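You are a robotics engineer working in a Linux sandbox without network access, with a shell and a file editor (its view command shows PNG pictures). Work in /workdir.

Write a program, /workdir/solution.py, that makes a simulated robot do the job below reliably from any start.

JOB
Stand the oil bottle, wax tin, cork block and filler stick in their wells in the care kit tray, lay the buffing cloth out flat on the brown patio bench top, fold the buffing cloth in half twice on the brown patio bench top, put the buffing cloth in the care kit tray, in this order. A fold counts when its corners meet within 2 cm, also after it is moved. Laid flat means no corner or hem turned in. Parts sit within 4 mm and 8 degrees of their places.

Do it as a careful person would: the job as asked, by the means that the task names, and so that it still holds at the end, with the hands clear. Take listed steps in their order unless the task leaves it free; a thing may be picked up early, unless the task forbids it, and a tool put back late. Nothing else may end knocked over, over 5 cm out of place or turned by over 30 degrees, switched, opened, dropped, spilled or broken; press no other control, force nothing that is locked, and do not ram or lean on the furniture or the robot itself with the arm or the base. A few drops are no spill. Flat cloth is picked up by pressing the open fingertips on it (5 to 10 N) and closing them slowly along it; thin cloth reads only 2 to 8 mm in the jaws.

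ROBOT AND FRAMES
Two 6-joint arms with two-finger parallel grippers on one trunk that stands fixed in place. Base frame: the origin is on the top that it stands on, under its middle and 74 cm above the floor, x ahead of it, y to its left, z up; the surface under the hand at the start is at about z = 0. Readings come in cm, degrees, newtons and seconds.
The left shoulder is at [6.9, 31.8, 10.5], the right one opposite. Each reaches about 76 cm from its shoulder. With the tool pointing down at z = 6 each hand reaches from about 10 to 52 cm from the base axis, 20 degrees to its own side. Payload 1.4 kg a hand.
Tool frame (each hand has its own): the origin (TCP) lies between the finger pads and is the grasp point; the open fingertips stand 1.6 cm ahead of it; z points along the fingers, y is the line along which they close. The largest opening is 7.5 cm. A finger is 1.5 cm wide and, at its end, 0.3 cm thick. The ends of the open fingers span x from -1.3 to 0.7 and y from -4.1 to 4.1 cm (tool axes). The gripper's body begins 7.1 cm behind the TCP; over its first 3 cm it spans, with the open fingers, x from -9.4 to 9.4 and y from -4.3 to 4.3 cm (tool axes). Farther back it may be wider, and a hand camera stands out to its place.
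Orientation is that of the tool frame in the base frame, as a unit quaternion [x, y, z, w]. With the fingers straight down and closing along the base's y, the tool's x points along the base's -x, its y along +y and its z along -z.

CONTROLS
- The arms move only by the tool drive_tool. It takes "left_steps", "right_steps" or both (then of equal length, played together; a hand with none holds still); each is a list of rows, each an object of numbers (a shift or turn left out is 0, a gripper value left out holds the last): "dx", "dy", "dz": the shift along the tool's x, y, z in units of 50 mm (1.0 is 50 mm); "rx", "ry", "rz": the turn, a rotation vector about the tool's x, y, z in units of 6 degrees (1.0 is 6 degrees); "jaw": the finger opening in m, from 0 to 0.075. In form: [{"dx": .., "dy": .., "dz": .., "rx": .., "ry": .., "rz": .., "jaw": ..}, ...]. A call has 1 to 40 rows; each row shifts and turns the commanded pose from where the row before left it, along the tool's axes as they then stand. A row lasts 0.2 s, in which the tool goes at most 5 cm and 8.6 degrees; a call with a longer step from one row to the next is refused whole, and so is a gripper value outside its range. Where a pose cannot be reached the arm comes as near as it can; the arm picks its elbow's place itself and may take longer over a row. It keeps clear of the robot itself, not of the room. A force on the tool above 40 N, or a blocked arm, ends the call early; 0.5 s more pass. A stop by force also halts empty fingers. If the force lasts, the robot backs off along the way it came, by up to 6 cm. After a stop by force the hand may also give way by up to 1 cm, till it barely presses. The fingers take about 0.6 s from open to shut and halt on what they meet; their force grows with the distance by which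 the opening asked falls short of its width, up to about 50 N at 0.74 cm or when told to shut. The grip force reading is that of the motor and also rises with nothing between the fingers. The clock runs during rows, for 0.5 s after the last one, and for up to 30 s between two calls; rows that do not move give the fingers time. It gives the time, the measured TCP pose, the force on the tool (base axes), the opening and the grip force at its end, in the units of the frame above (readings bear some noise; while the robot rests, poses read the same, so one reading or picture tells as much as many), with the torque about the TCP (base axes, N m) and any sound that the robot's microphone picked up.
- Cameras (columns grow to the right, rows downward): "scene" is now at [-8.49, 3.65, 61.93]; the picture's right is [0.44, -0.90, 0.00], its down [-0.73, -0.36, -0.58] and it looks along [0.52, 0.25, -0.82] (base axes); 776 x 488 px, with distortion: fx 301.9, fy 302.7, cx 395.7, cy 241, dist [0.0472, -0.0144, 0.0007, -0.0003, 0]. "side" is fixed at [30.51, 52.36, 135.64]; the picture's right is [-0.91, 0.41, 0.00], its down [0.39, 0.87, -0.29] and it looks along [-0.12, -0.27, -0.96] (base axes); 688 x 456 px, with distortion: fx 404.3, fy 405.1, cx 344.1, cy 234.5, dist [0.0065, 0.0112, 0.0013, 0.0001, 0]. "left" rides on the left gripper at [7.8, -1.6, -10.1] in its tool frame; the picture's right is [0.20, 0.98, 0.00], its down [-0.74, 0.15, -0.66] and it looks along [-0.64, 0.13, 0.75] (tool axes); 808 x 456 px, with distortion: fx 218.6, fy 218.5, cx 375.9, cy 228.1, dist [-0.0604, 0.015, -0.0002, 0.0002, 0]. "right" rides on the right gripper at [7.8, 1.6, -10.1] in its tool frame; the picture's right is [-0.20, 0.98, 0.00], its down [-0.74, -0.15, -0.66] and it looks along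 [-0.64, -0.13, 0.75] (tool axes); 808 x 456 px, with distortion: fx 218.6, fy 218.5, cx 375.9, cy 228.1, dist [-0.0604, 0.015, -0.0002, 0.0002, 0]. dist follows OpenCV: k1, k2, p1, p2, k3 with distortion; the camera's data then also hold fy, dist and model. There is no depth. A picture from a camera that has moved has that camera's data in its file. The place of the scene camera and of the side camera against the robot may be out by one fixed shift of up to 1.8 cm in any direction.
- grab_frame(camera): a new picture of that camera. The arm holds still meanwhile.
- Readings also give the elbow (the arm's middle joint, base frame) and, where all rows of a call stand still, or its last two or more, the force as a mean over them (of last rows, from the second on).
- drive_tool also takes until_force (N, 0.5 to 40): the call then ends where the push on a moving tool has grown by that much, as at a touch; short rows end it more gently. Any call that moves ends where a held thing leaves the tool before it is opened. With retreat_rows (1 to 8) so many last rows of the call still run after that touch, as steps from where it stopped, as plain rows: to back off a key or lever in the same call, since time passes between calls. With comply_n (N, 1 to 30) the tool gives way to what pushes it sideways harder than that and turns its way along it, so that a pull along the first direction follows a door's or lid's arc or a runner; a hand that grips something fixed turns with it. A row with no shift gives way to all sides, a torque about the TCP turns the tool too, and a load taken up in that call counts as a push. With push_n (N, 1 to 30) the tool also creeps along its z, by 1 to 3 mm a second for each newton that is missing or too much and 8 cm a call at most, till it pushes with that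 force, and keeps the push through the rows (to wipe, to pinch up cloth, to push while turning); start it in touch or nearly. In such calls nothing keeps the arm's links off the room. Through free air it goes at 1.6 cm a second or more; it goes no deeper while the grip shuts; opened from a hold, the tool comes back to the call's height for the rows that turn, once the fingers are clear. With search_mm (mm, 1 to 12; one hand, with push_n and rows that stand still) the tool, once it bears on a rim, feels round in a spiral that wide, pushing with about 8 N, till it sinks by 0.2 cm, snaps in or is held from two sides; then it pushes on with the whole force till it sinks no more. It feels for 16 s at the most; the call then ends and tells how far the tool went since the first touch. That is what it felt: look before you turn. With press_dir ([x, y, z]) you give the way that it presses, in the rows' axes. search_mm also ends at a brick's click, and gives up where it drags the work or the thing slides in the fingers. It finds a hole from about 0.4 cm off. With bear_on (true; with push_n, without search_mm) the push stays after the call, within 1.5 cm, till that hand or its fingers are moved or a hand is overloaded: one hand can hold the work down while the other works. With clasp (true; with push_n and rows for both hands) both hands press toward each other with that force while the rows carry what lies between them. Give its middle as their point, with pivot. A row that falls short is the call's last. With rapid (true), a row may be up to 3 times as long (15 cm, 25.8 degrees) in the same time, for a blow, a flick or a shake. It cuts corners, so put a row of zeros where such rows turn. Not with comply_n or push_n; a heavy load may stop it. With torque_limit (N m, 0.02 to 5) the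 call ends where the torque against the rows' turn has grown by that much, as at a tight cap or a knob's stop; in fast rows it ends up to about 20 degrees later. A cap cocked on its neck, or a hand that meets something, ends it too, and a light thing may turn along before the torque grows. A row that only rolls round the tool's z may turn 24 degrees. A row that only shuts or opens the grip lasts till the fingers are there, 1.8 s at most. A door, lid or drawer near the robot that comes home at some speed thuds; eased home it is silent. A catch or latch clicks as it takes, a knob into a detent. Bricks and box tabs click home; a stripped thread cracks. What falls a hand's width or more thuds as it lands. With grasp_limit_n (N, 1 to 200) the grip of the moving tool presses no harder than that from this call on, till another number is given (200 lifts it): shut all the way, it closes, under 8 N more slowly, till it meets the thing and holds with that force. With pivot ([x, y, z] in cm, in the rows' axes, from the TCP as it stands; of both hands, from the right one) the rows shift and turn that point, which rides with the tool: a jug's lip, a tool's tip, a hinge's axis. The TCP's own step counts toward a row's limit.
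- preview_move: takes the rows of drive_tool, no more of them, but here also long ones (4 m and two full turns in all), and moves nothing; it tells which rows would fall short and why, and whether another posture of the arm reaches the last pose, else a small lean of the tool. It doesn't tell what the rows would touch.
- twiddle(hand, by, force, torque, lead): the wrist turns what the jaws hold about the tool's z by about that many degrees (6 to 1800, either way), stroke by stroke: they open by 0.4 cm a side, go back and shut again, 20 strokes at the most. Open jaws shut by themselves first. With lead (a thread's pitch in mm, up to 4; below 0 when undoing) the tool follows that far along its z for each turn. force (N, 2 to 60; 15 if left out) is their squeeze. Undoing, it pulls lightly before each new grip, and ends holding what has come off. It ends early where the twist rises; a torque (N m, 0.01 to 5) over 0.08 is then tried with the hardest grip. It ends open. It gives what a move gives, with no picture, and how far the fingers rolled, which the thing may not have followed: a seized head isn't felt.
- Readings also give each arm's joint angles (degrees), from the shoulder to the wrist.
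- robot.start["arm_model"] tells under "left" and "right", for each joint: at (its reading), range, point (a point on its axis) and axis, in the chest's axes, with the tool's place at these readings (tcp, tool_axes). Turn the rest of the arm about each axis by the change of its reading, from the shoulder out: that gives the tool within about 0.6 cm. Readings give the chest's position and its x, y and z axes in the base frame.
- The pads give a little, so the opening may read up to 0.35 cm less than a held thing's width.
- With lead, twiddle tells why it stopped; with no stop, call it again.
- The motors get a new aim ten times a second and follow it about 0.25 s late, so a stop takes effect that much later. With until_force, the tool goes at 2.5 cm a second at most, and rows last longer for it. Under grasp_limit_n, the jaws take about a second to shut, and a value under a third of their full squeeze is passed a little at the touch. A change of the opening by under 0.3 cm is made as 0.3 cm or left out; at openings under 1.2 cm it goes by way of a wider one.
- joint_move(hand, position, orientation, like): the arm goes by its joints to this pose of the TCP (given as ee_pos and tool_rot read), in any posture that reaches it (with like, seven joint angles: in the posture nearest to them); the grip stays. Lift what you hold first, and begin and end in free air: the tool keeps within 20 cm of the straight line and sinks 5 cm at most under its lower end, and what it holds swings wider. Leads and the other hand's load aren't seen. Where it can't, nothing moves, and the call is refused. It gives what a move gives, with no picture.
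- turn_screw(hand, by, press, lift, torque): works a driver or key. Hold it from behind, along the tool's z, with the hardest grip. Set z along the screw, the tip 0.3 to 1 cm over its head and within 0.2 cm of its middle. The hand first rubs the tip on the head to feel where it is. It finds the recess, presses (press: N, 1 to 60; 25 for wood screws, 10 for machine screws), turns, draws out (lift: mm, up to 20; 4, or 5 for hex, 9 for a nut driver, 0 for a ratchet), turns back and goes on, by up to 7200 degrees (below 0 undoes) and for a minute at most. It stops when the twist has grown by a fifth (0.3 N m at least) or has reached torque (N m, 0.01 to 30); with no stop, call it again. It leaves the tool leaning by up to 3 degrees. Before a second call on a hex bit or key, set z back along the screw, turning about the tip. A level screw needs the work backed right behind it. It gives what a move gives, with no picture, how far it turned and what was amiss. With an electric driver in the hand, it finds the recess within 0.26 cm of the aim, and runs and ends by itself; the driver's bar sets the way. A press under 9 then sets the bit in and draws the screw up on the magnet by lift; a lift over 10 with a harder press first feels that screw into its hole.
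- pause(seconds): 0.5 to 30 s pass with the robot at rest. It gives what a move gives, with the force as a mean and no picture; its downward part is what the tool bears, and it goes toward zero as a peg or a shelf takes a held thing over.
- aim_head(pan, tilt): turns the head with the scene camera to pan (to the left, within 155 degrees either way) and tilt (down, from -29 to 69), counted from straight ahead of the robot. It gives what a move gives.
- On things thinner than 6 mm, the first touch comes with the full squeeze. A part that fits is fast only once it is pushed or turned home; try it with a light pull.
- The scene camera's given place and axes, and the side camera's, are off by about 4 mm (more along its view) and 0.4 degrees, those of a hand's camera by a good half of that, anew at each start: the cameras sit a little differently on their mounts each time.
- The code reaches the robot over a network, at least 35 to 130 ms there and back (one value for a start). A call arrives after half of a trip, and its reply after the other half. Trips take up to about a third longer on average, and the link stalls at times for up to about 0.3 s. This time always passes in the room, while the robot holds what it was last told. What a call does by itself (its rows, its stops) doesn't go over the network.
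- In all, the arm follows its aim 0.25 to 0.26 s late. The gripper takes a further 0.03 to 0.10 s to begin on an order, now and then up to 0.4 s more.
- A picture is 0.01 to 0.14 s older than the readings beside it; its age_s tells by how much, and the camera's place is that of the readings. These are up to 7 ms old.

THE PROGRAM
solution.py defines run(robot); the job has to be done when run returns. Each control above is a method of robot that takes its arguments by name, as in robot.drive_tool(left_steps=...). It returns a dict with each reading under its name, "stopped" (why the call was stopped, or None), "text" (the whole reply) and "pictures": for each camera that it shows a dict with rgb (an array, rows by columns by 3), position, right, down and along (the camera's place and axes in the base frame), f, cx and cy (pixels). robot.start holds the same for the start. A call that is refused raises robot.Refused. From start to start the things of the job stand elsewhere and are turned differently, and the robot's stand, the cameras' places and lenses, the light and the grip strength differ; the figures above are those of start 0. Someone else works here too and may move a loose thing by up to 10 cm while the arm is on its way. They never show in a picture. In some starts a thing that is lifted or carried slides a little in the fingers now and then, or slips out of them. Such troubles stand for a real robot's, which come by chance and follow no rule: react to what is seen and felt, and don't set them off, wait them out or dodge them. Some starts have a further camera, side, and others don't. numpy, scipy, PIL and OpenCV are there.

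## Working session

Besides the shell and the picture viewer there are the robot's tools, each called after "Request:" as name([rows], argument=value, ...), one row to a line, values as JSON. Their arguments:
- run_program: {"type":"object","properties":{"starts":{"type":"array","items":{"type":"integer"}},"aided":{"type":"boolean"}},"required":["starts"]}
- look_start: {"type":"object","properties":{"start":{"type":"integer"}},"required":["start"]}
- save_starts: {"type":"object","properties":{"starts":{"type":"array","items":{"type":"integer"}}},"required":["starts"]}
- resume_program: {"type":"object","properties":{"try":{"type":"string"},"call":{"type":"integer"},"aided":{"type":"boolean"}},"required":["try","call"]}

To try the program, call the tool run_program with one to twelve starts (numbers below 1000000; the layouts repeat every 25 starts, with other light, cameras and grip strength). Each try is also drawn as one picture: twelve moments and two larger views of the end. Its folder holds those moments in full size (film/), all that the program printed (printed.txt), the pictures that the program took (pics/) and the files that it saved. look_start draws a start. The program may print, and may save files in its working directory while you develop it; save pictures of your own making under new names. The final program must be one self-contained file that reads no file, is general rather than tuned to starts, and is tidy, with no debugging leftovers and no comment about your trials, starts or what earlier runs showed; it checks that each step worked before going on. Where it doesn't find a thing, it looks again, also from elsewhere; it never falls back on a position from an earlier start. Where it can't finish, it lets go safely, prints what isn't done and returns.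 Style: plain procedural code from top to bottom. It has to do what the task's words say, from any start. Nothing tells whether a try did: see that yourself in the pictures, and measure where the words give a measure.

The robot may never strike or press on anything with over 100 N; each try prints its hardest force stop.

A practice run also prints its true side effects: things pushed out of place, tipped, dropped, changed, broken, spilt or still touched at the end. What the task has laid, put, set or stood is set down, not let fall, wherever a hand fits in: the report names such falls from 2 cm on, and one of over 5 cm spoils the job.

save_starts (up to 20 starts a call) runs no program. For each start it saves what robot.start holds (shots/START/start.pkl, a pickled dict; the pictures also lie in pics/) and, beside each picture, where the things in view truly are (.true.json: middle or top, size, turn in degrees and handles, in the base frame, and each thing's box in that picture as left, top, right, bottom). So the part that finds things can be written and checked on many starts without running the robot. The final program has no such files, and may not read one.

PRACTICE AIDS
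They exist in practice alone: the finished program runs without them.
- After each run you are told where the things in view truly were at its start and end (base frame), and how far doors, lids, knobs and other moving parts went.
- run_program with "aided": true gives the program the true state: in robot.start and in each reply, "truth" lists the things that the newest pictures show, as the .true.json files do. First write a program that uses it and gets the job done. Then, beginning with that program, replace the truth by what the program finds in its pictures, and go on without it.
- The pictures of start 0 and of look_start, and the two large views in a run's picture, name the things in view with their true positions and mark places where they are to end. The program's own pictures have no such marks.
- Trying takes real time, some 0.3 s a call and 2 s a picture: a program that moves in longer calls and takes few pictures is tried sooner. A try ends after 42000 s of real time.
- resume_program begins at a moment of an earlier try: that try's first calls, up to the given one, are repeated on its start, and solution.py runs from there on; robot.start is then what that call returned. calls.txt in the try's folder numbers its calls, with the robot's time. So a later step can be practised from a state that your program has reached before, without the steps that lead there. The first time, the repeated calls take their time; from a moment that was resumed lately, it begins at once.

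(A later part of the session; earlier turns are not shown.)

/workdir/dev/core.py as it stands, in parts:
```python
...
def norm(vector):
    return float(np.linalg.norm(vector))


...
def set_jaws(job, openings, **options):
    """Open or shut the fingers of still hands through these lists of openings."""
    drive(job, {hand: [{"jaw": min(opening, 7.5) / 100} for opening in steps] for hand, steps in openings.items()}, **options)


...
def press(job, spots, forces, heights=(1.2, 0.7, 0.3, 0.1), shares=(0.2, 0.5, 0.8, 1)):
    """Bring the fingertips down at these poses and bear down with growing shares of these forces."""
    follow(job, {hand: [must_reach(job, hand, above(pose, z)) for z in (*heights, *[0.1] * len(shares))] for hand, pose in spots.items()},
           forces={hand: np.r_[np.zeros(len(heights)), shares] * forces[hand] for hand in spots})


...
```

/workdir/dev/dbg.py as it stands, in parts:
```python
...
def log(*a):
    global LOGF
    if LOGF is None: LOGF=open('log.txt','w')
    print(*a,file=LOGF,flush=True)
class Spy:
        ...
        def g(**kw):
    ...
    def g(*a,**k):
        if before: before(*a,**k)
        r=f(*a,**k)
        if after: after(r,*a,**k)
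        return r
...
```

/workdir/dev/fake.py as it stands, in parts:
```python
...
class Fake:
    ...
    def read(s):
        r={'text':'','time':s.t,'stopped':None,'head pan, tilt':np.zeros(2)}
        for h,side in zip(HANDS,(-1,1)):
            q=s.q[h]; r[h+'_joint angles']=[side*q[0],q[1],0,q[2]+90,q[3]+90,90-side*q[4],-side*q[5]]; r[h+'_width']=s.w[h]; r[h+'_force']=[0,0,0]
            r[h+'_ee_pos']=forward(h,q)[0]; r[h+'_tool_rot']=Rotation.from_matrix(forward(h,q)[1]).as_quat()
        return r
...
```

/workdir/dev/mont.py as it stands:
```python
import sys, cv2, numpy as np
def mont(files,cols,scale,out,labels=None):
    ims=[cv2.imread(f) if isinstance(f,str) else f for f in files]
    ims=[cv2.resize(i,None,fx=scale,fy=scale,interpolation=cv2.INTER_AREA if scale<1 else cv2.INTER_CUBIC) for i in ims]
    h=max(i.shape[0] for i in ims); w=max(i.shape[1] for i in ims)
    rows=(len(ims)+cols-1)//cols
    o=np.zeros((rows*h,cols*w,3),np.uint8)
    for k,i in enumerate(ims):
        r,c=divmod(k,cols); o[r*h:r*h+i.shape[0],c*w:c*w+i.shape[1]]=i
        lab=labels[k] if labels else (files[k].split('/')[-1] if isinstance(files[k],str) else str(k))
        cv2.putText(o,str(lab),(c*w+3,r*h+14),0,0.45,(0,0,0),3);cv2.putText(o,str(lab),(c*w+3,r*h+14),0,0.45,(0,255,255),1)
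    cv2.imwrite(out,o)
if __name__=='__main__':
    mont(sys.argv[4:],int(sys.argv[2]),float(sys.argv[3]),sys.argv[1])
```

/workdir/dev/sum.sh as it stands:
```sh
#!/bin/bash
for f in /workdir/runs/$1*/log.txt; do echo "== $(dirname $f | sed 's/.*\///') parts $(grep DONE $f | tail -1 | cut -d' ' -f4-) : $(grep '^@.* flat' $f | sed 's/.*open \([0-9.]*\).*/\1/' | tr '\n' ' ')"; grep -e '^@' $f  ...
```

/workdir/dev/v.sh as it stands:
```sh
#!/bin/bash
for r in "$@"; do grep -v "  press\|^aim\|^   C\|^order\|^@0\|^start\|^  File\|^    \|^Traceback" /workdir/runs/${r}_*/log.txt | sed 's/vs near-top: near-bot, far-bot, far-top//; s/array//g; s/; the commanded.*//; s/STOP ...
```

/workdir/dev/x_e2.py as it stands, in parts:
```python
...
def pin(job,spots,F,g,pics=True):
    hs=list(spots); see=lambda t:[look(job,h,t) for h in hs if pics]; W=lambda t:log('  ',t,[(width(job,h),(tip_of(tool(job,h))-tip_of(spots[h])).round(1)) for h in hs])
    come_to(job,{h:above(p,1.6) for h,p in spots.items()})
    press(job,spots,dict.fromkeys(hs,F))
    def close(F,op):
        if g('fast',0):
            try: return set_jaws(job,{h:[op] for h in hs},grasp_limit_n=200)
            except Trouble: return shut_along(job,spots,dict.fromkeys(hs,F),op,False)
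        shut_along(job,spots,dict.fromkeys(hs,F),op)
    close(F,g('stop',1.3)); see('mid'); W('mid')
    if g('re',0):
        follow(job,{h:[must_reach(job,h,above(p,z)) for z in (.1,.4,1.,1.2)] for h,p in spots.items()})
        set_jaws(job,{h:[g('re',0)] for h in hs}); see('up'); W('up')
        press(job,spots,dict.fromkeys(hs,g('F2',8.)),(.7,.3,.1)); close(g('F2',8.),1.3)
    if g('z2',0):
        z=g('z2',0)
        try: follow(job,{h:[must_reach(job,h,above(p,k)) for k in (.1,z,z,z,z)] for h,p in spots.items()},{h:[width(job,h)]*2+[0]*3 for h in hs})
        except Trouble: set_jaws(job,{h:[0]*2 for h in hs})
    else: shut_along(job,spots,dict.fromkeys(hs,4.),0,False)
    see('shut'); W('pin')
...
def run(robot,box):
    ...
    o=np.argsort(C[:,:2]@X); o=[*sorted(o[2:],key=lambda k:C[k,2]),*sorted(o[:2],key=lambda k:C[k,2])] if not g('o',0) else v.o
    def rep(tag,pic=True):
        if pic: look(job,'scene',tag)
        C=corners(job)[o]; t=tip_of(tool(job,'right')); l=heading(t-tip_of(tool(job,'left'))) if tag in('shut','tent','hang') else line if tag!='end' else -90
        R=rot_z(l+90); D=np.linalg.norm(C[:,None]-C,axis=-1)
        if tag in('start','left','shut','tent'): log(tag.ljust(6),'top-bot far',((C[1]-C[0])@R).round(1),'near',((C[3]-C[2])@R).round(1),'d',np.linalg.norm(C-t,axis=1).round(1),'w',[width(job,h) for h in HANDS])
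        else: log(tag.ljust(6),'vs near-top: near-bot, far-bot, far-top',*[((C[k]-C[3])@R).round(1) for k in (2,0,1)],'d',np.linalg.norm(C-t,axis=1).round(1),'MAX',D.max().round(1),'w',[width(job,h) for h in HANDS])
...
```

```bash
cd /workdir; dev/v.sh 139 140 141 142
```

```text
VARIANT run='125_start130',call=7,op=6.4,stop=2.8,z2=.05,bR=.4,bL=.3
STOP in row 8 (left hand)
   mid [(2.71, ([-0.5,  0.2, -0.3])), (2.77, ([-0.4, -0.4, -0.3]))]
   pin [(0.34, ([ 0.1, -0.4,  0.8])), (0.34, ([-0.3,  0. ,  0. ]))]
shut   top-bot far [-1.4 -0.2 -0.3] near [ 0.1 -0.1  0.2] d [15.6 14.3 15.4 15.3] w [0.34, 0.34]
tent   top-bot far [-2.5 -0.6 -0.5] near [-0.  -0.1  0.2] d [15.1 13.3 14.4 14.3] w [0.34, 0.34]
hang    [ 0.9  0.1 -0.2] [ 5.4  0.6 -2.8] [ 4.8 -1.3  1. ] d [16.9 13.6 14.7 14.8] MAX 6.1 w [0.33, 0.34]
@1 fold call 30 t 731 open 0.28 cover 0.28 sides [17.3 18.2 20.5 17.7] gaps [0.9 0.3 0.6 1.3] pairs [0.4 0.8 1.  3.5 4.  4.3] w [4.04, 4.04]
end     [0.4 0.1 0.1] [3.8 1.1 0.3] [ 0.  -0.8  0. ] d [45.2 41.9 42.7 42.4] MAX 4.3 w [4.04, 4.04]
VARIANT run='125_start130',call=7,op=6.4,stop=2.8,z2=.05,bR=-.1,bL=-.2
STOP in row 8 (left hand)
   mid [(2.71, ([-0.4,  0.3, -0.3])), (2.71, ([-0.3, -0.3, -0.3]))]
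   pin [(0.42, ([ 0.1, -0.4,  0.7])), (0.82, ([-0.3, -0.2,  0. ]))]
shut   top-bot far [-0.9  0.1  0. ] near [-0.2 -0.   0.2] d [16.4 15.5 15.2 15.5] w [0.42, 0.82]
tent   top-bot far [-0.9  0.1  0. ] near [-0.2 -0.   0.2] d [15.6 14.7 14.3 14.4] w [0.4, 0.79]
hang    [-0.1  0.7 -0.7] [ 2.4  1.5 -3.7] [ 1.6  0.6 -1.4] d [17.6 15.5 14.9 14.4] MAX 4.7 w [0.39, 0.34]
@1 fold call 30 t 732 open 0.29 cover 0.28 sides [18.6 18.  20.8 16.8] gaps [0.1 1.6 0.6 1.2] pairs [1.3 2.2 2.5 3.4 3.6 5.8] w [3.99, 4.04]
end     [2. 1. 0.] [5.5 1.9 0.5] [3.3 0.8 0. ] d [46.2 44.4 43.8 42. ] MAX 5.8 w [3.99, 4.04]
VARIANT run='125_start130',call=7,op=6.4,stop=2.8,z2=.05,bR=.9,bL=.8
STOP in row 8 (right hand)
   mid [(2.71, ([-0.2,  0.2, -0.3])), (2.77, ([-0.3, -0.3, -0.3]))]
   pin [(0.2, ([ 0.1, -0.4,  0.7])), (0.65, ([-0.3, -0.1,  0.1]))]
shut   top-bot far [-1.1  0.  -0.1] near [-0.1 -0.1  0.2] d [15.2 14.1 16.6 16.8] w [0.2, 0.65]
tent   top-bot far [-1.2  0.1 -0.1] near [ 0.1 -0.2  0.2] d [14.3 13.3 15.6 15.5] w [0.2, 0.34]
FAILED Traceback (most recent call last):
core.Trouble: the cloth has slipped from the fingers

VARIANT run='125_start130',call=7,op=6.4,stop=2.8,bR=.4,bL=.3
STOP in row 8 (left hand)
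   mid [(2.75, ([-0.4,  0.2, -0.3])), (2.75, ([-0.5, -0.4, -0.3]))]
   pin [(0.32, ([-0. , -0.4,  0.5])), (0.36, ([-0.6, -0.1, -0.1]))]
shut   top-bot far [-0.9  0.1  0. ] near [-0.2 -0.   0.2] d [15.3 14.3 15.  15.2] w [0.32, 0.36]
tent   top-bot far [-1.   0.1 -0.1] near [-0.2 -0.   0.2] d [14.2 13.3 14.  14.1] w [0.3, 0.36]
hang    [ 0.5 -0.1  0.5] [ 3.  -0.4 -2. ] [ 2.7 -1.2  0.7] d [16.2 13.9 14.  14.6] MAX 3.6 w [0.29, 0.36]
@1 fold call 31 t 727 open 0.28 cover 0.29 sides [18.7 17.8 20.2 18.1] gaps [1.6 0.4 0.6 0.5] pairs [2.2 2.3 2.5 3.5 4.5 4.6] w [3.99, 3.96]
end     [0.5 2.1 0. ] [ 4.5 -0.1  0.5] [ 2.4 -0.8  0. ] d [44.2 42.7 43.7 42. ] MAX 4.6 w [3.99, 3.96]
```

```bash
cd /workdir/dev; python3 - <<'E'
s=open('x_e2.py').read()
s=s.replace("    if g('z2',0):","""    if g('end',None) is not None:
        for _ in range(4):
            try:
                press(job,spots,dict.fromkeys(hs,g('F3',4.)),(),(.6,1)); set_jaws(job,{h:[g('end',0)]*3 for h in hs},grasp_limit_n=g('lim',200)); break
            except Trouble: pass
        log('   grip',[job.reading[h+'_gripper_force'] for h in hs])
    elif g('z2',0):""")
s=s.replace("def rep(tag,pic=True):","core.check_grips=lambda job:None\n    def rep(tag,pic=True):")
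open('x_e2.py','w').write(s)
E
cp x_e2.py ../solution.py; cat > queue.txt <<'E'
run='125_start130',call=7,op=7.4,stop=1.6,end=.6,bR=.3,bL=.2
run='125_start130',call=7,op=7.4,stop=1.6,end=0,lim=8,bR=.3,bL=.2
E
```

```text
(no output)
```

Request:
resume_program(try="125_start130", call=357, aided=true)

```text
start 130: the program ran to its end; ended at 727 s after 30 calls; force stops 0; side effects: none; picture: runs/143_start130/film.png
truly, at the start (base frame, cm): worktop oil bottle middle [50.2, 34.7, 5.2], turned 119.0 degrees; wax tin middle [39.8, -10.5, 1.9], turned -20.0 degrees; cork block middle [54.2, 0.0, 1.9], turned 137.0 degrees; filler stick middle [59.3, 22.9, 3.4], turned 0.0 degrees; buffing cloth middle [9.4, 66.1, 2.1], its own corners [[22.5, 68.5, 0.4], [10.2, 70.7, 0.1], [-3.1, 69.0, 0.1], [5.3, 56.1, 0.1]], 20% lying open; brown patio bench top top [27.0, -15.0, 0.0], turned -90.0 degrees; care kit tray top [28.6, 17.0, 0.6], turned -90.0 degrees; care kit tray middle [32.5, 17.0, 1.8], turned 90.0 degrees
truly, at the end (base frame, cm): worktop oil bottle middle [44.7, 8.1, 5.8], turned 55.0 degrees; wax tin middle [44.5, 14.8, 2.5], turned -19.0 degrees; cork block middle [44.6, 21.9, 2.5], turned -90.0 degrees; filler stick middle [44.7, 26.8, 4.0], turned -13.0 degrees; buffing cloth middle [32.8, -22.2, 0.4], its own corners [[40.1, -31.4, 0.1], [40.4, -30.9, 0.5], [42.0, -30.4, 0.9], [40.4, -31.2, 0.3]], 27% lying open; brown patio bench top top [27.0, -15.0, 0.0], turned -90.0 degrees; care kit tray top [28.6, 17.0, 0.6], turned -90.0 degrees; care kit carton middle [4.5, -61.0, 5.5], turned 96.0 degrees
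```

Request:
resume_program(try="125_start130", call=357, aided=true)

```text
start 130: the program ran to its end; ended at 730 s after 31 calls; force stops 0; side effects: none; picture: runs/144_start130/film.png
truly, at the start (base frame, cm): worktop oil bottle middle [50.2, 34.7, 5.2], turned 119.0 degrees; wax tin middle [39.8, -10.5, 1.9], turned -20.0 degrees; cork block middle [54.2, 0.0, 1.9], turned 137.0 degrees; filler stick middle [59.3, 22.9, 3.4], turned 0.0 degrees; buffing cloth middle [9.4, 66.1, 2.1], its own corners [[22.5, 68.5, 0.4], [10.2, 70.7, 0.1], [-3.1, 69.0, 0.1], [5.3, 56.1, 0.1]], 20% lying open; brown patio bench top top [27.0, -15.0, 0.0], turned -90.0 degrees; care kit tray top [28.6, 17.0, 0.6], turned -90.0 degrees; care kit tray middle [32.5, 17.0, 1.8], turned 90.0 degrees
truly, at the end (base frame, cm): worktop oil bottle middle [44.7, 8.1, 5.8], turned 55.0 degrees; wax tin middle [44.5, 14.8, 2.5], turned -19.0 degrees; cork block middle [44.6, 21.9, 2.5], turned -90.0 degrees; filler stick middle [44.7, 26.8, 4.0], turned -13.0 degrees; buffing cloth middle [33.1, -21.6, 0.4], its own corners [[40.5, -30.6, 0.1], [40.4, -30.6, 0.5], [42.2, -30.0, 1.0], [40.9, -30.2, 0.3]], 26% lying open; brown patio bench top top [27.0, -15.0, 0.0], turned -90.0 degrees; care kit tray top [28.6, 17.0, 0.6], turned -90.0 degrees; care kit carton middle [4.5, -61.0, 5.5], turned 96.0 degrees
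```

```bash
cd /workdir; dev/v.sh 143 144
```

```text
VARIANT run='125_start130',call=7,op=7.4,stop=1.6,end=.6,bR=.3,bL=.2
   mid [(1.59, ([-0.4,  0.2, -0.2])), (1.62, ([-0.3, -0.4, -0.3]))]
STOP in row 4 (right hand)
   grip [6.4, 38.5]
   pin [(0.6, ([-0.1, -0.3,  0.5])), (1.17, ([-0.4, -0.2, -0.1]))]
shut   top-bot far [-0.8  0.2  0.1] near [-0.3  0.   0.2] d [15.2 14.4 14.9 15.2] w [0.6, 1.17]
tent   top-bot far [-0.8  0.2  0.1] near [-0.2 -0.   0.2] d [14.2 13.4 14.1 14.3] w [0.55, 1.17]
hang    [0.2 0.1 0.1] [ 2.5  0.8 -1.2] [2.  0.3 0.5] d [15.8 14.2 14.8 15. ] MAX 2.9 w [0.53, 1.19]
@1 fold call 30 t 727 open 0.27 cover 0.27 sides [17.5 18.  18.8 17.5] gaps [0.3 0.3 0.4 0.8] pairs [0.4 0.4 0.7 1.7 1.9 2.3] w [4.04, 3.98]
end     [0.3 0.2 0.2] [1.9 1.  0.8] [0.3 0.5 0.4] d [43.7 42.6 42.5 42.3] MAX 2.3 w [4.04, 3.98]
VARIANT run='125_start130',call=7,op=7.4,stop=1.6,end=0,lim=8,bR=.3,bL=.2
STOP in row 13 (left hand)
   mid [(1.51, ([-0.5,  0.3, -0.5])), (1.6, ([-0.4, -0.3, -0.3]))]
   grip [10.9, 5.5]
   pin [(0.46, ([-0.1, -0.1,  0.4])), (1.59, ([-0.3, -0.2, -0.1]))]
shut   top-bot far [-0.6  0.3  0.1] near [-0.2 -0.   0.2] d [15.1 14.4 14.9 15.1] w [0.46, 1.59]
tent   top-bot far [-0.7  0.2  0.1] near [-0.3  0.   0.2] d [14.4 13.7 14.4 14.6] w [0.46, 1.45]
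hang    [0.2 0.3 0. ] [ 2.9  0.8 -1.3] [ 2.2 -0.   0.8] d [16.1 14.2 15.2 15.2] MAX 3.3 w [0.45, 1.45]
@1 fold call 31 t 730 open 0.26 cover 0.27 sides [17.5 18.1 18.9 17.6] gaps [0.7 0.4 0.3 0.6] pairs [0.4 0.6 0.7 1.5 2.  2. ] w [4.05, 3.94]
end     [0.4 0.4 0.2] [1.7 0.6 0.9] [-0.1  0.   0.4] d [43.8 42.6 43.3 42.9] MAX 2.0 w [4.05, 3.94]
```

```bash
cd /workdir; python3 - <<'E'
import re,glob,sys,numpy as np
np.set_printoptions(precision=1,suppress=True,linewidth=200)
for d in sorted(glob.glob('/workdir/runs/11[567]*/log.txt')):
    L=open(d).read().splitlines(); flat=None
    for i,l in enumerate(L):
        if not l.startswith('@') or i+1>=len(L) or not L[i+1].startswith('   C'): continue
        C=np.array(eval(L[i+1][5:])); kind=l.split()[1]
        if kind=='flat': flat=C; fl=l; o=np.argsort(C[:,1]); Lc=sorted(o[2:],key=lambda k:C[k,0]); Rc=sorted(o[:2],key=lambda k:C[k,0]); n=0
        elif kind=='fold' and flat is not None and n==0:
            n=1; D=lambda a,b:round(float(np.linalg.norm(flat[a]-flat[b])),1)
            print(d.split('/')[-2],fl.split()[3],'farleft',Lc[1],'diag FL-NR',D(Lc[1],Rc[0]),'NL-FR',D(Lc[0],Rc[1]),'L',C[Lc[1]]-C[Lc[0]],'R',C[Rc[1]]-C[Rc[0]],'flat z',flat[:,2])
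E
```

```text
115_start125 261 farleft 2 diag FL-NR 49.4 NL-FR 49.5 L [0.3 0.5 0.5] R [1.4 0.3 0.1] flat z [0.1 0.1 0.9 0.1]
115_start126 285 farleft 3 diag FL-NR 48.2 NL-FR 49.2 L [ 1.1 -1.   0. ] R [-0.4 -0.5  0.6] flat z [0.5 0.2 0.1 0.1]
115_start127 315 farleft 0 diag FL-NR 49.0 NL-FR 49.4 L [ 3.8 -1.8  0. ] R [ 1.  -1.6  0.5] flat z [0.2 0.7 0.3 0.3]
115_start128 235 farleft 0 diag FL-NR 49.1 NL-FR 46.6 L [0.2 0.1 0.1] R [-1.7  1.4  2.2] flat z [0.1 0.1 0.1 2.2]
115_start129 250 farleft 0 diag FL-NR 47.8 NL-FR 48.7 L [ 2.6 -1.   0. ] R [ 0.1 -1.1  0.3] flat z [0.1 0.1 0.1 0.2]
115_start130 287 farleft 1 diag FL-NR 49.1 NL-FR 50.2 L [ 3.4 -1.9 -0.6] R [ 0.5 -1.7  0. ] flat z [0.1 0.1 0.1 0.1]
115_start134 388 farleft 1 diag FL-NR 45.0 NL-FR 50.2 L [ 1.8 -4.   1.4] R [ 1.1 -1.6  0.5] flat z [0.1 1.4 0.7 0.3]
115_start135 383 farleft 2 diag FL-NR 48.8 NL-FR 49.1 L [ 2.9 -0.8  0.2] R [ 1.3 -1.3  0. ] flat z [0.7 0.1 0.1 0.1]
117_start138 458 farleft 1 diag FL-NR 49.3 NL-FR 50.4 L [-1.4 -0.1  0.3] R [0.5 0.3 0.7] flat z [0.5 0.4 0.1 0.1]
117_start140 473 farleft 1 diag FL-NR 49.6 NL-FR 50.6 L [ 0.7 -0.1  0.2] R [1.7 0.2 0. ] flat z [0.2 0.1 0.1 0.2]
117_start141 565 farleft 1 diag FL-NR 49.5 NL-FR 48.9 L [-1.  -0.6  0.2] R [0.4 0.5 0.1] flat z [0.1 0.1 0.1 0.1]
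117_start142 283 farleft 1 diag FL-NR 48.4 NL-FR 50.6 L [ 1.4 -0.5  0. ] R [ 1.1 -0.9  0. ] flat z [0.1 0.1 0.1 0.2]
117_start143 422 farleft 2 diag FL-NR 47.4 NL-FR 50.6 L [-0.1  0.6  0.1] R [3.3 0.6 0.3] flat z [0.1 0.1 0.1 0.4]
117_start143 516 farleft 2 diag FL-NR 49.0 NL-FR 50.1 L [-0.2  0.8 -0.1] R [3.  0.7 0.2] flat z [0.1 0.1 0.1 0.4]
117_start145 328 farleft 1 diag FL-NR 49.7 NL-FR 50.5 L [ 1.3 -0.2 -0.1] R [ 1.7 -0.3  0.3] flat z [0.2 0.1 0.7 0.7]
117_start146 355 farleft 2 diag FL-NR 49.1 NL-FR 49.6 L [ 0.5 -0.2  0.9] R [0.3 0.1 0.8] flat z [0.1 0.1 0.5 0.8]
117_start148 410 farleft 1 diag FL-NR 49.4 NL-FR 49.9 L [ 0.3 -0.1  0.4] R [ 0.8 -0.5  0.4] flat z [0.3 0.4 0.8 0.1]
```

```bash
cd /workdir; dev/sum.sh 117 | grep "^==" ; cd dev; python3 show.py 117_start137,117_start139,117_start147,117_start145 flat 10 0.6
```

```text
bash: dev/sum.sh: Permission denied
```

View /workdir/dev/m1.png

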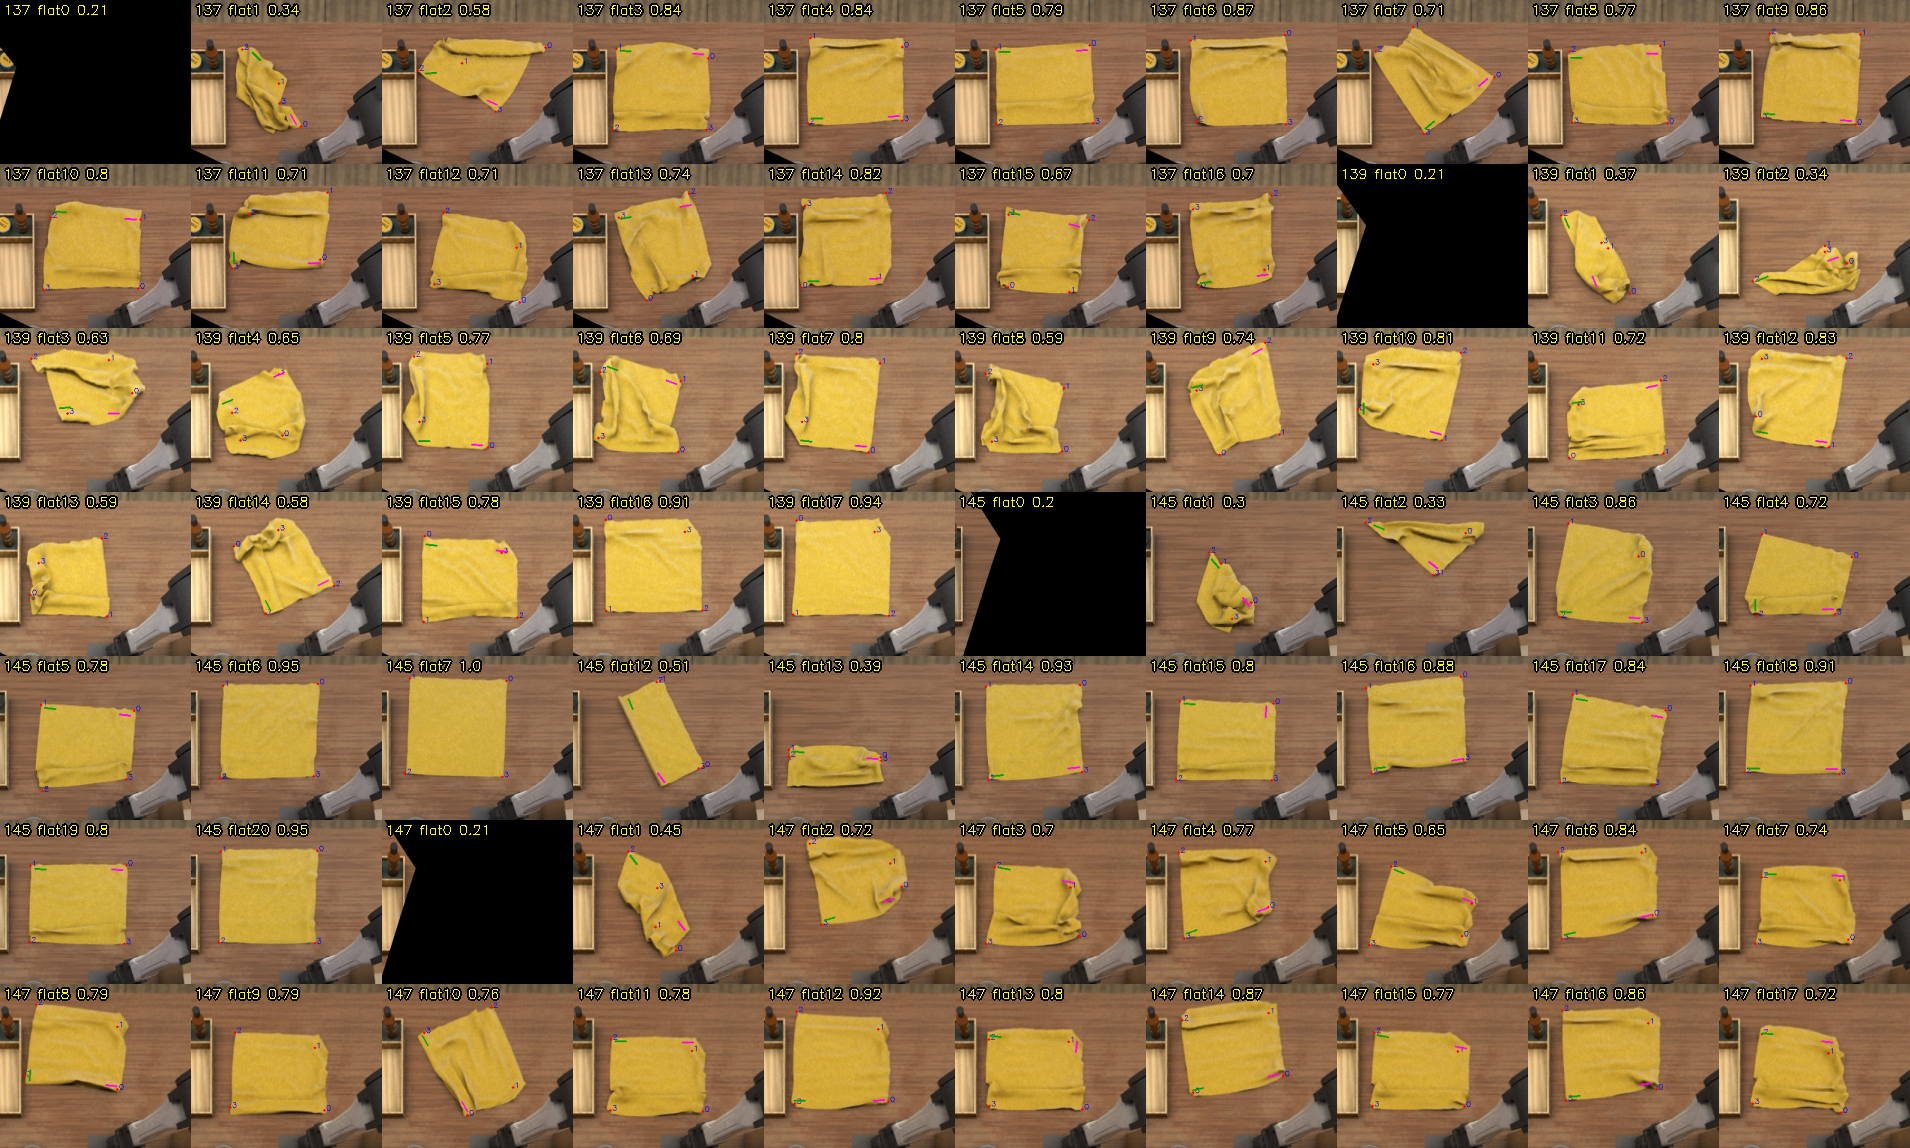

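```bash
cd /workdir; chmod +x dev/*.sh; dev/sum.sh 117 | grep "^==" ; grep -h TROUBLE runs/11[57]_*/log.txt runs/042_*/log.txt | sed 's/[0-9.-]\+/N/g' | cut -c1-110 | sort | uniq -c | sort -rn | head -20; grep -B3 -A1 "TROUBLE.*held" runs/11[57]_*/log.txt | cut -c1-210 | head -60; cat dev/t85.py; cat dev/t69.py; cat dev/fake.py
```

```text
== 117_start137 parts 314.9 191 : 0.21 0.34 0.58 0.84 0.84 0.79 0.87 0.71 0.77 0.86 0.8 0.71 0.71 0.74 0.82 0.67 0.7 0.64 
== 117_start138 parts 249.7 165 : 0.2 0.26 0.67 0.76 0.96 0.98 0.98 0.85 0.97 0.93 0.95 0.79 0.92 0.98 0.48 0.43 0.4 0.41 
== 117_start139 parts 267.5 174 : 0.21 0.37 0.34 0.63 0.65 0.77 0.69 0.8 0.59 0.74 0.81 0.72 0.83 0.59 0.58 0.78 0.91 0.94 
== 117_start140 parts 290.5 189 : 0.23 0.28 0.31 0.31 0.48 0.47 0.92 0.78 0.78 0.92 0.8 0.85 0.97 0.98 
== 117_start141 parts 269.1 177 : 0.23 0.29 0.32 0.57 0.75 0.92 0.92 0.77 0.87 0.75 0.81 0.78 0.92 0.98 0.62 0.8 0.96 0.97 0.97 
== 117_start142 parts 277.2 173 : 0.25 0.26 0.33 0.81 0.97 0.96 0.47 0.38 0.76 0.78 0.81 0.72 0.89 0.74 0.87 0.75 0.9 0.75 
== 117_start143 parts 349.1 218 : 0.21 0.27 0.38 0.77 0.95 0.93 0.92 0.76 0.97 0.94 0.52 0.94 0.95 0.95 
== 117_start144 parts  : 
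== 117_start145 parts 237.6 157 : 0.2 0.3 0.33 0.86 0.72 0.78 0.95 1.0 0.51 0.39 0.93 0.8 0.88 0.84 0.91 0.8 0.95 0.99 
== 117_start146 parts 339.2 207 : 0.24 0.38 0.54 0.79 0.94 0.94 0.96 0.41 0.31 0.65 0.8 0.74 0.86 0.7 0.94 
== 117_start147 parts 231.8 151 : 0.21 0.45 0.72 0.7 0.77 0.65 0.84 0.74 0.79 0.79 0.76 0.78 0.92 0.8 0.87 0.77 0.86 0.72 
== 117_start148 parts 311.4 188 : 0.22 0.21 0.18 0.19 0.18 0.21 0.29 0.64 0.74 0.93 0.98 0.49 0.31 0.53 0.62 0.82 0.81 0.95 
     12 TROUBLE it is out of reach
     11 TROUBLE the oil bottle isn't in sight
     11 TROUBLE the left hand didn't get to its place
      9 TROUBLE the fingers missed the filler stick
      8 TROUBLE the fingers don't get hold of the cloth's middle
      8 TROUBLE stopped in row N (right hand): the held thing left the tool; the commanded pose is now the measured on
      7 TROUBLE right hand out of reach, approached as far as the arm can: row N (row N: the arm would meet the robot'
      6 TROUBLE the right hand can't reach [ N N  N ]
      6 TROUBLE the fold has come out askew
      6 TROUBLE stopped in row N (left hand): the held thing left the tool; the commanded pose is now the measured one
      4 TROUBLE stopped in row N (left hand): the force on the tool passed its limit at N N (the readings are from aft
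      3 TROUBLE the wax tin isn't where it was
      3 TROUBLE the fingers don't get hold of the cloth
      2 TROUBLE the filler stick isn't where it was
      2 TROUBLE the cloth isn't held by its middle
      2 TROUBLE right hand out of reach, approached as far as the arm can: row N (row N: the arm would meet the other 
      2 TROUBLE left hand out of reach, approached as far as the arm can: row N (row N: the arm would meet the other a
      2 TROUBLE left hand out of reach, approached as far as the arm can: row N (row N: the arm can't take that pose f
      1 TROUBLE the right hand didn't get to its place
      1 TROUBLE the right hand can't reach [ N N  N]
runs/115_start129/log.txt-  press {'left': 4.0} (array([-0.2,  0.3,  0.9]), [-0.6, 1.9, 12.8])
runs/115_start129/log.txt-  pinch left [14.  69.2] yaw 45 tilt 0 off [-0.1  0.2  0.9] w 0.32
runs/115_start129/log.txt-STOPPED drive_tool stopped in row 5 (left hand): the held thing left the tool; the commanded pose is now the measured one
runs/115_start129/log.txt:TROUBLE stopped in row 5 (left hand): the held thing left the tool; the commanded pose is now the measured one
runs/115_start129/log.txt-@1 flat call 180 t 279 open 0.23 cover 0.23
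--
runs/115_start132/log.txt-plan wax tin False right 4.9 24 36 5.4 [52.42 -5.47  0.02] [-0. -0.  1.]
runs/115_start132/log.txt-hover 0.63 [-0.01  0.15 -0.62]
runs/115_start132/log.txt-STOPPED drive_tool stopped in row 6 (right hand): the held thing left the tool; the commanded pose is now the measured one
runs/115_start132/log.txt:TROUBLE stopped in row 6 (right hand): the held thing left the tool; the commanded pose is now the measured one
runs/115_start132/log.txt-tray [-0. -0.  0.]
--
runs/115_start135/log.txt-  pinch left [52.9 -2.5] yaw -30 tilt 24 off [-0.   0.1  0.1] w 0.27
runs/115_start135/log.txt-  pinch right [ 26.7 -23. ] yaw -45 tilt 0 off [ 0.1 -0.1 -0.2] w 0.27
runs/115_start135/log.txt-STOPPED drive_tool stopped in row 2 (right hand): the held thing left the tool; the commanded pose is now the measured one
runs/115_start135/log.txt:TROUBLE stopped in row 2 (right hand): the held thing left the tool; the commanded pose is now the measured one
runs/115_start135/log.txt-@2 flat call 241 t 445 open 0.16 cover 0.17
--
runs/117_start138/log.txt-  pinch left [46.6 -8. ] yaw -70 tilt 24 off [0.1 0.2 0.3] w 0.36
runs/117_start138/log.txt-  pinch right [ 21.4 -17.8] yaw -55 tilt 12 off [-0.8 -0.6 -0.2] w 0.19
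runs/117_start138/log.txt-STOPPED drive_tool stopped in row 5 (right hand): the held thing left the tool; the commanded pose is now the measured one
runs/117_start138/log.txt:TROUBLE stopped in row 5 (right hand): the held thing left the tool; the commanded pose is now the measured one
runs/117_start138/log.txt-@19 flat call 531 t 1071 open 0.43 cover 0.42
--
runs/117_start141/log.txt-  tent [[13.1, 15.8], [13.4, 13.0]]
runs/117_start141/log.txt-@14 tent call 474 t 901 open 0.75 pairs [25.8 27.6 34.9 35.3 43.7 44.5] w [0.22, 0.2]
runs/117_start141/log.txt-   C [[51.3, -34.6, 0.1], [52.0, 0.3, 0.1], [24.4, 0.8, 0.1], [25.5, -34.5, 0.1]]
runs/117_start141/log.txt:TROUBLE the cloth isn't held by its middle
runs/117_start141/log.txt-@15 flat call 479 t 914 open 0.62 cover 0.64
--
runs/117_start143/log.txt-plan wax tin False right 6.5 32 36 5.4 [55.9  -3.92  0.02] [-0.  0.  1.]
runs/117_start143/log.txt-hover 0.67 [ 0.    0.45 -0.4 ]
runs/117_start143/log.txt-STOPPED drive_tool stopped in row 6 (right hand): the held thing left the tool; the commanded pose is now the measured one
runs/117_start143/log.txt:TROUBLE stopped in row 6 (right hand): the held thing left the tool; the commanded pose is now the measured one
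runs/117_start143/log.txt-tray [0. 0. 0.]
--
runs/117_start143/log.txt-plan wax tin True left 6.9 0 0 5.4 [24.19 -0.13  0.1 ] [ 0. -0.  1.]
runs/117_start143/log.txt-hover 0.89 [ 0.35 -0.14  0.12]
runs/117_start143/log.txt-STOPPED drive_tool stopped in row 6 (left hand): the held thing left the tool; the commanded pose is now the measured one
runs/117_start143/log.txt:TROUBLE stopped in row 6 (left hand): the held thing left the tool; the commanded pose is now the measured one
runs/117_start143/log.txt-tray [-0. -0.  0.]
--
runs/117_start146/log.txt-  tent [[15.9, 8.0], [16.2, 14.5]]
runs/117_start146/log.txt-@12 tent call 414 t 772 open 0.41 pairs [ 1.8  1.9 27.6 28.9 29.2 30.4] w [0.23, 0.19]
runs/117_start146/log.txt-   C [[25.8, -33.1, 0.3], [53.5, -20.6, 0.1], [52.8, -22.0, 1.0], [27.6, -33.3, 1.0]]
runs/117_start146/log.txt:TROUBLE the cloth isn't held by its middle
runs/117_start146/log.txt-@13 flat call 419 t 786 open 0.41 cover 0.38
--
runs/117_start148/log.txt-hover 0.8 [ 0.   -0.54 -0.52]
runs/117_start148/log.txt-held [0.38 0.61 0.52 0.59] [ 0.26 -0.38 -0.13] [ 0.45  0.73 -0.02]
runs/117_start148/log.txt-STOPPED drive_tool stopped in row 7 (right hand): the held thing left the tool; the commanded pose is now the measured one
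runs/117_start148/log.txt:TROUBLE stopped in row 7 (right hand): the held thing left the tool; the commanded pose is now the measured one
runs/117_start148/log.txt-tray [-0.  0.  0.]
from dbg import *
for s in (137,142,143):
    import glob
    job=pickle.load(open(sorted(glob.glob(f'/workdir/runs/117_start{s}/job_*.pkl'))[2],'rb')); E=job.tray[0][0]+28.5; lane=left_lane(job); print(s,job.tray[0].round(1),'lane',round(lane,1))
    for name,axes,apart,lane_,top in (('fold1',{h:rot_y(-35)@attitude(y) for h,y in zip(HANDS,(-90,90))},32.5,lane,19),('fold2',{h:rot_y(-40)@attitude(-90,p) for h,p in zip(HANDS,(30,-12))},14,-8,19),('lay',{h:attitude(0,30) for h in HANDS},30,lane,37)):
        q={h:None for h in HANDS}; out=[]
        for x,z in ((E-8,top),(E+2.5,top),(E+2.5,10),(E-3,9),(E-8,9),(E-13,9),(E-20,8),(30,5),(22,3)):
            try:
                P={h:nearest_pose(job,h,np.array([x,lane_-apart*(h=='right'),z]),axes[h],q[h]) for h in HANDS}; q={h:must_reach(job,h,P[h]) for h in HANDS}
                out.append(f"({x:.0f},{z}) dev {[round(norm(rotvec(P[h][1]@axes[h].T))) for h in HANDS]} cl {[round(float(clearance(job,h,[P[h]],.3)[0]),1) for h in HANDS]} gap {arm_gap(job,q):.1f}")
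            except Trouble as e: out.append(f'({x:.0f},{z}) {e}')
        print(' ',name,' | '.join(out))
from fake import *
import traceback
def rect(c,a,l,b): return [np.array(c)+sx*b/2*direction(a)+sy*l/2*direction(a+90) for sx,sy in ((1,1),(-1,1),(-1,-1),(1,-1))]
for tray in ((27.5,12),(32.5,12),(32.5,22)):
    job=fake_job(); job.robot.Refused=KeyError; job.tray=(np.array([*tray,0.]),np.eye(3)); true_parts(job); job.trace=lambda *a:None; dbg.log=lambda *a:None
    lane=left_lane(job); print('TRAY',tray,lane); f=job.robot
    S=[shape_of(rect((34,lane-15.5),0,35,17.5)),shape_of(rect((37,-21),-65,35,17.5)),shape_of(rect((33,-19),0,17.5,17.5)),shape_of(rect((tray[0]-4,tray[1]-25.8),5,17.5,17.5)),shape_of(rect((tray[0]-4,tray[1]),0,17.5,17.5))]
    def see(job): park(job); return S.pop(0)
    core.see_cloth=see; core.hem_balance=lambda *a:0; core.width=lambda job,h:max(.4,job.reading[h+'_width']); core.look_towards=lambda *a:SimpleNamespace(rgb=np.zeros((9,9,3),np.uint8)); core.follow_tray=lambda *a:0; core.cloth_shape=lambda *a:S.pop(0)
    def rep(n):
        R=np.concatenate(f.rows); print(' ',n,'calls',len(f.rows),'t',round(f.t),'gap',R[:,6].min().round(1),'clear',R[:,7:9].min(0).round(1),'tilt',R[:,9:].max(0).round(),R[R[:,7].argmin(),:3],R[R[:,8].argmin(),3:6]); f.rows.clear()
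    try:
        flat=shape_of(rect((38.5,lane-15.5),3,35,35)); park(job); smooth_out(job,flat,four_sides(flat)); rep('smooth'); park(job)
        s=core.fold_once(job,flat); rep('fold1'); s=core.fold_again(job,s); rep('fold2'); job.trace=print; core.stow(job,s); rep('stow')
    except Exception: print(traceback.format_exc()[-700:])
"""kinematic stand-in for the robot"""
from dbg import *
class Fake:
    def __init__(s,job):
        s.cmd={h:forward(h,job.q[h]) for h in HANDS}; s.q={h:job.q[h].copy() for h in HANDS}; s.w={h:4. for h in HANDS}; s.t=0; s.calls=0; s.rows=[]; s.pics=[SimpleNamespace(cam='scene')]; s.job=job; s.worst={}
        job.command=dict(s.cmd); job.robot=s; note(job,s.read())
    def read(s):
        r={'text':'','time':s.t,'stopped':None,'head pan, tilt':np.zeros(2)}
        for h,side in zip(HANDS,(-1,1)):
            q=s.q[h]; r[h+'_joint angles']=[side*q[0],q[1],0,q[2]+90,q[3]+90,90-side*q[4],-side*q[5]]; r[h+'_width']=s.w[h]; r[h+'_force']=[0,0,0]
            r[h+'_ee_pos']=forward(h,q)[0]; r[h+'_tool_rot']=Rotation.from_matrix(forward(h,q)[1]).as_quat()
        return r
    def pause(s,seconds): s.t+=seconds; return s.read()
    def drive_tool(s,left_steps=None,right_steps=None,**k):
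        n=len(left_steps or right_steps); s.calls+=1; s.t+=.5+.2*n; rows=[]
        for i in range(n):
            for h,st in zip(HANDS,(left_steps,right_steps)):
                if st:
                    w=st[i]; s.cmd[h]=compose(s.cmd[h],(5*np.array([w.get(k,0) for k in('dx','dy','dz')]),rot(6*np.array([w.get(k,0) for k in('rx','ry','rz')]))))
                    if 'jaw' in w: s.w[h]=max(.24,100*w['jaw'])
            for h in HANDS:
                c=inverse(h,s.cmd[h])
                if c is None: print('BEYOND',h,s.cmd[h][0])
                else: s.q[h]=c-np.clip(c-s.q[h],-FRICTION_LAG,FRICTION_LAG)
            q=s.q; P={h:true_pose(s.job,h,q[h]) for h in HANDS}
            rows.append(np.r_[tip_of(P['left']),tip_of(P['right']),arm_gap(s.job,q),[clearance(s.job,h,[P[h]],s.w[h])[0] for h in HANDS],[math.degrees(math.acos(min(1,-P[h][1][2,2]))) for h in HANDS]])
        s.rows.append(np.array(rows)); return s.read()
def shape_of(poly,cell=.2):
    ground=grid_points((-25,75),(-75,100),cell,.2); mask=np.zeros(ground.shape[:2],np.uint8)
    cv2.fillPoly(mask,[np.round((np.array(poly)-ground[0,0,:2])/cell).astype(np.int32)[:,::-1]],1)
    contour=cv2.findContours(mask,cv2.RETR_EXTERNAL,cv2.CHAIN_APPROX_NONE)[0][0]; points=ground[mask>0][:,:2]
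    return SimpleNamespace(outline=ground[contour[:,0,1],contour[:,0,0],:2],points=points,middle=points.mean(0),cover=len(points)*(cell/35)**2,cell=cell,origin=ground[0,0,:2],level=.2,depth=cv2.distanceTransform(mask,cv2.DIST_L2,5)*cell)
def fake_job(run='033_start3'):
    job=pickle.load(open(f'/workdir/runs/{run}/job_parts.pkl','rb')); job.failed_spots=[]; job.trace=print; job.hook=lambda *a:None; Fake(job); return job
core.stretch=lambda job:hands_apart(job)
core.aim_by_cloth=lambda *a:None; core.cloth_reach=lambda *a:[17.5,17.5]
import dbg; dbg.log=print
```

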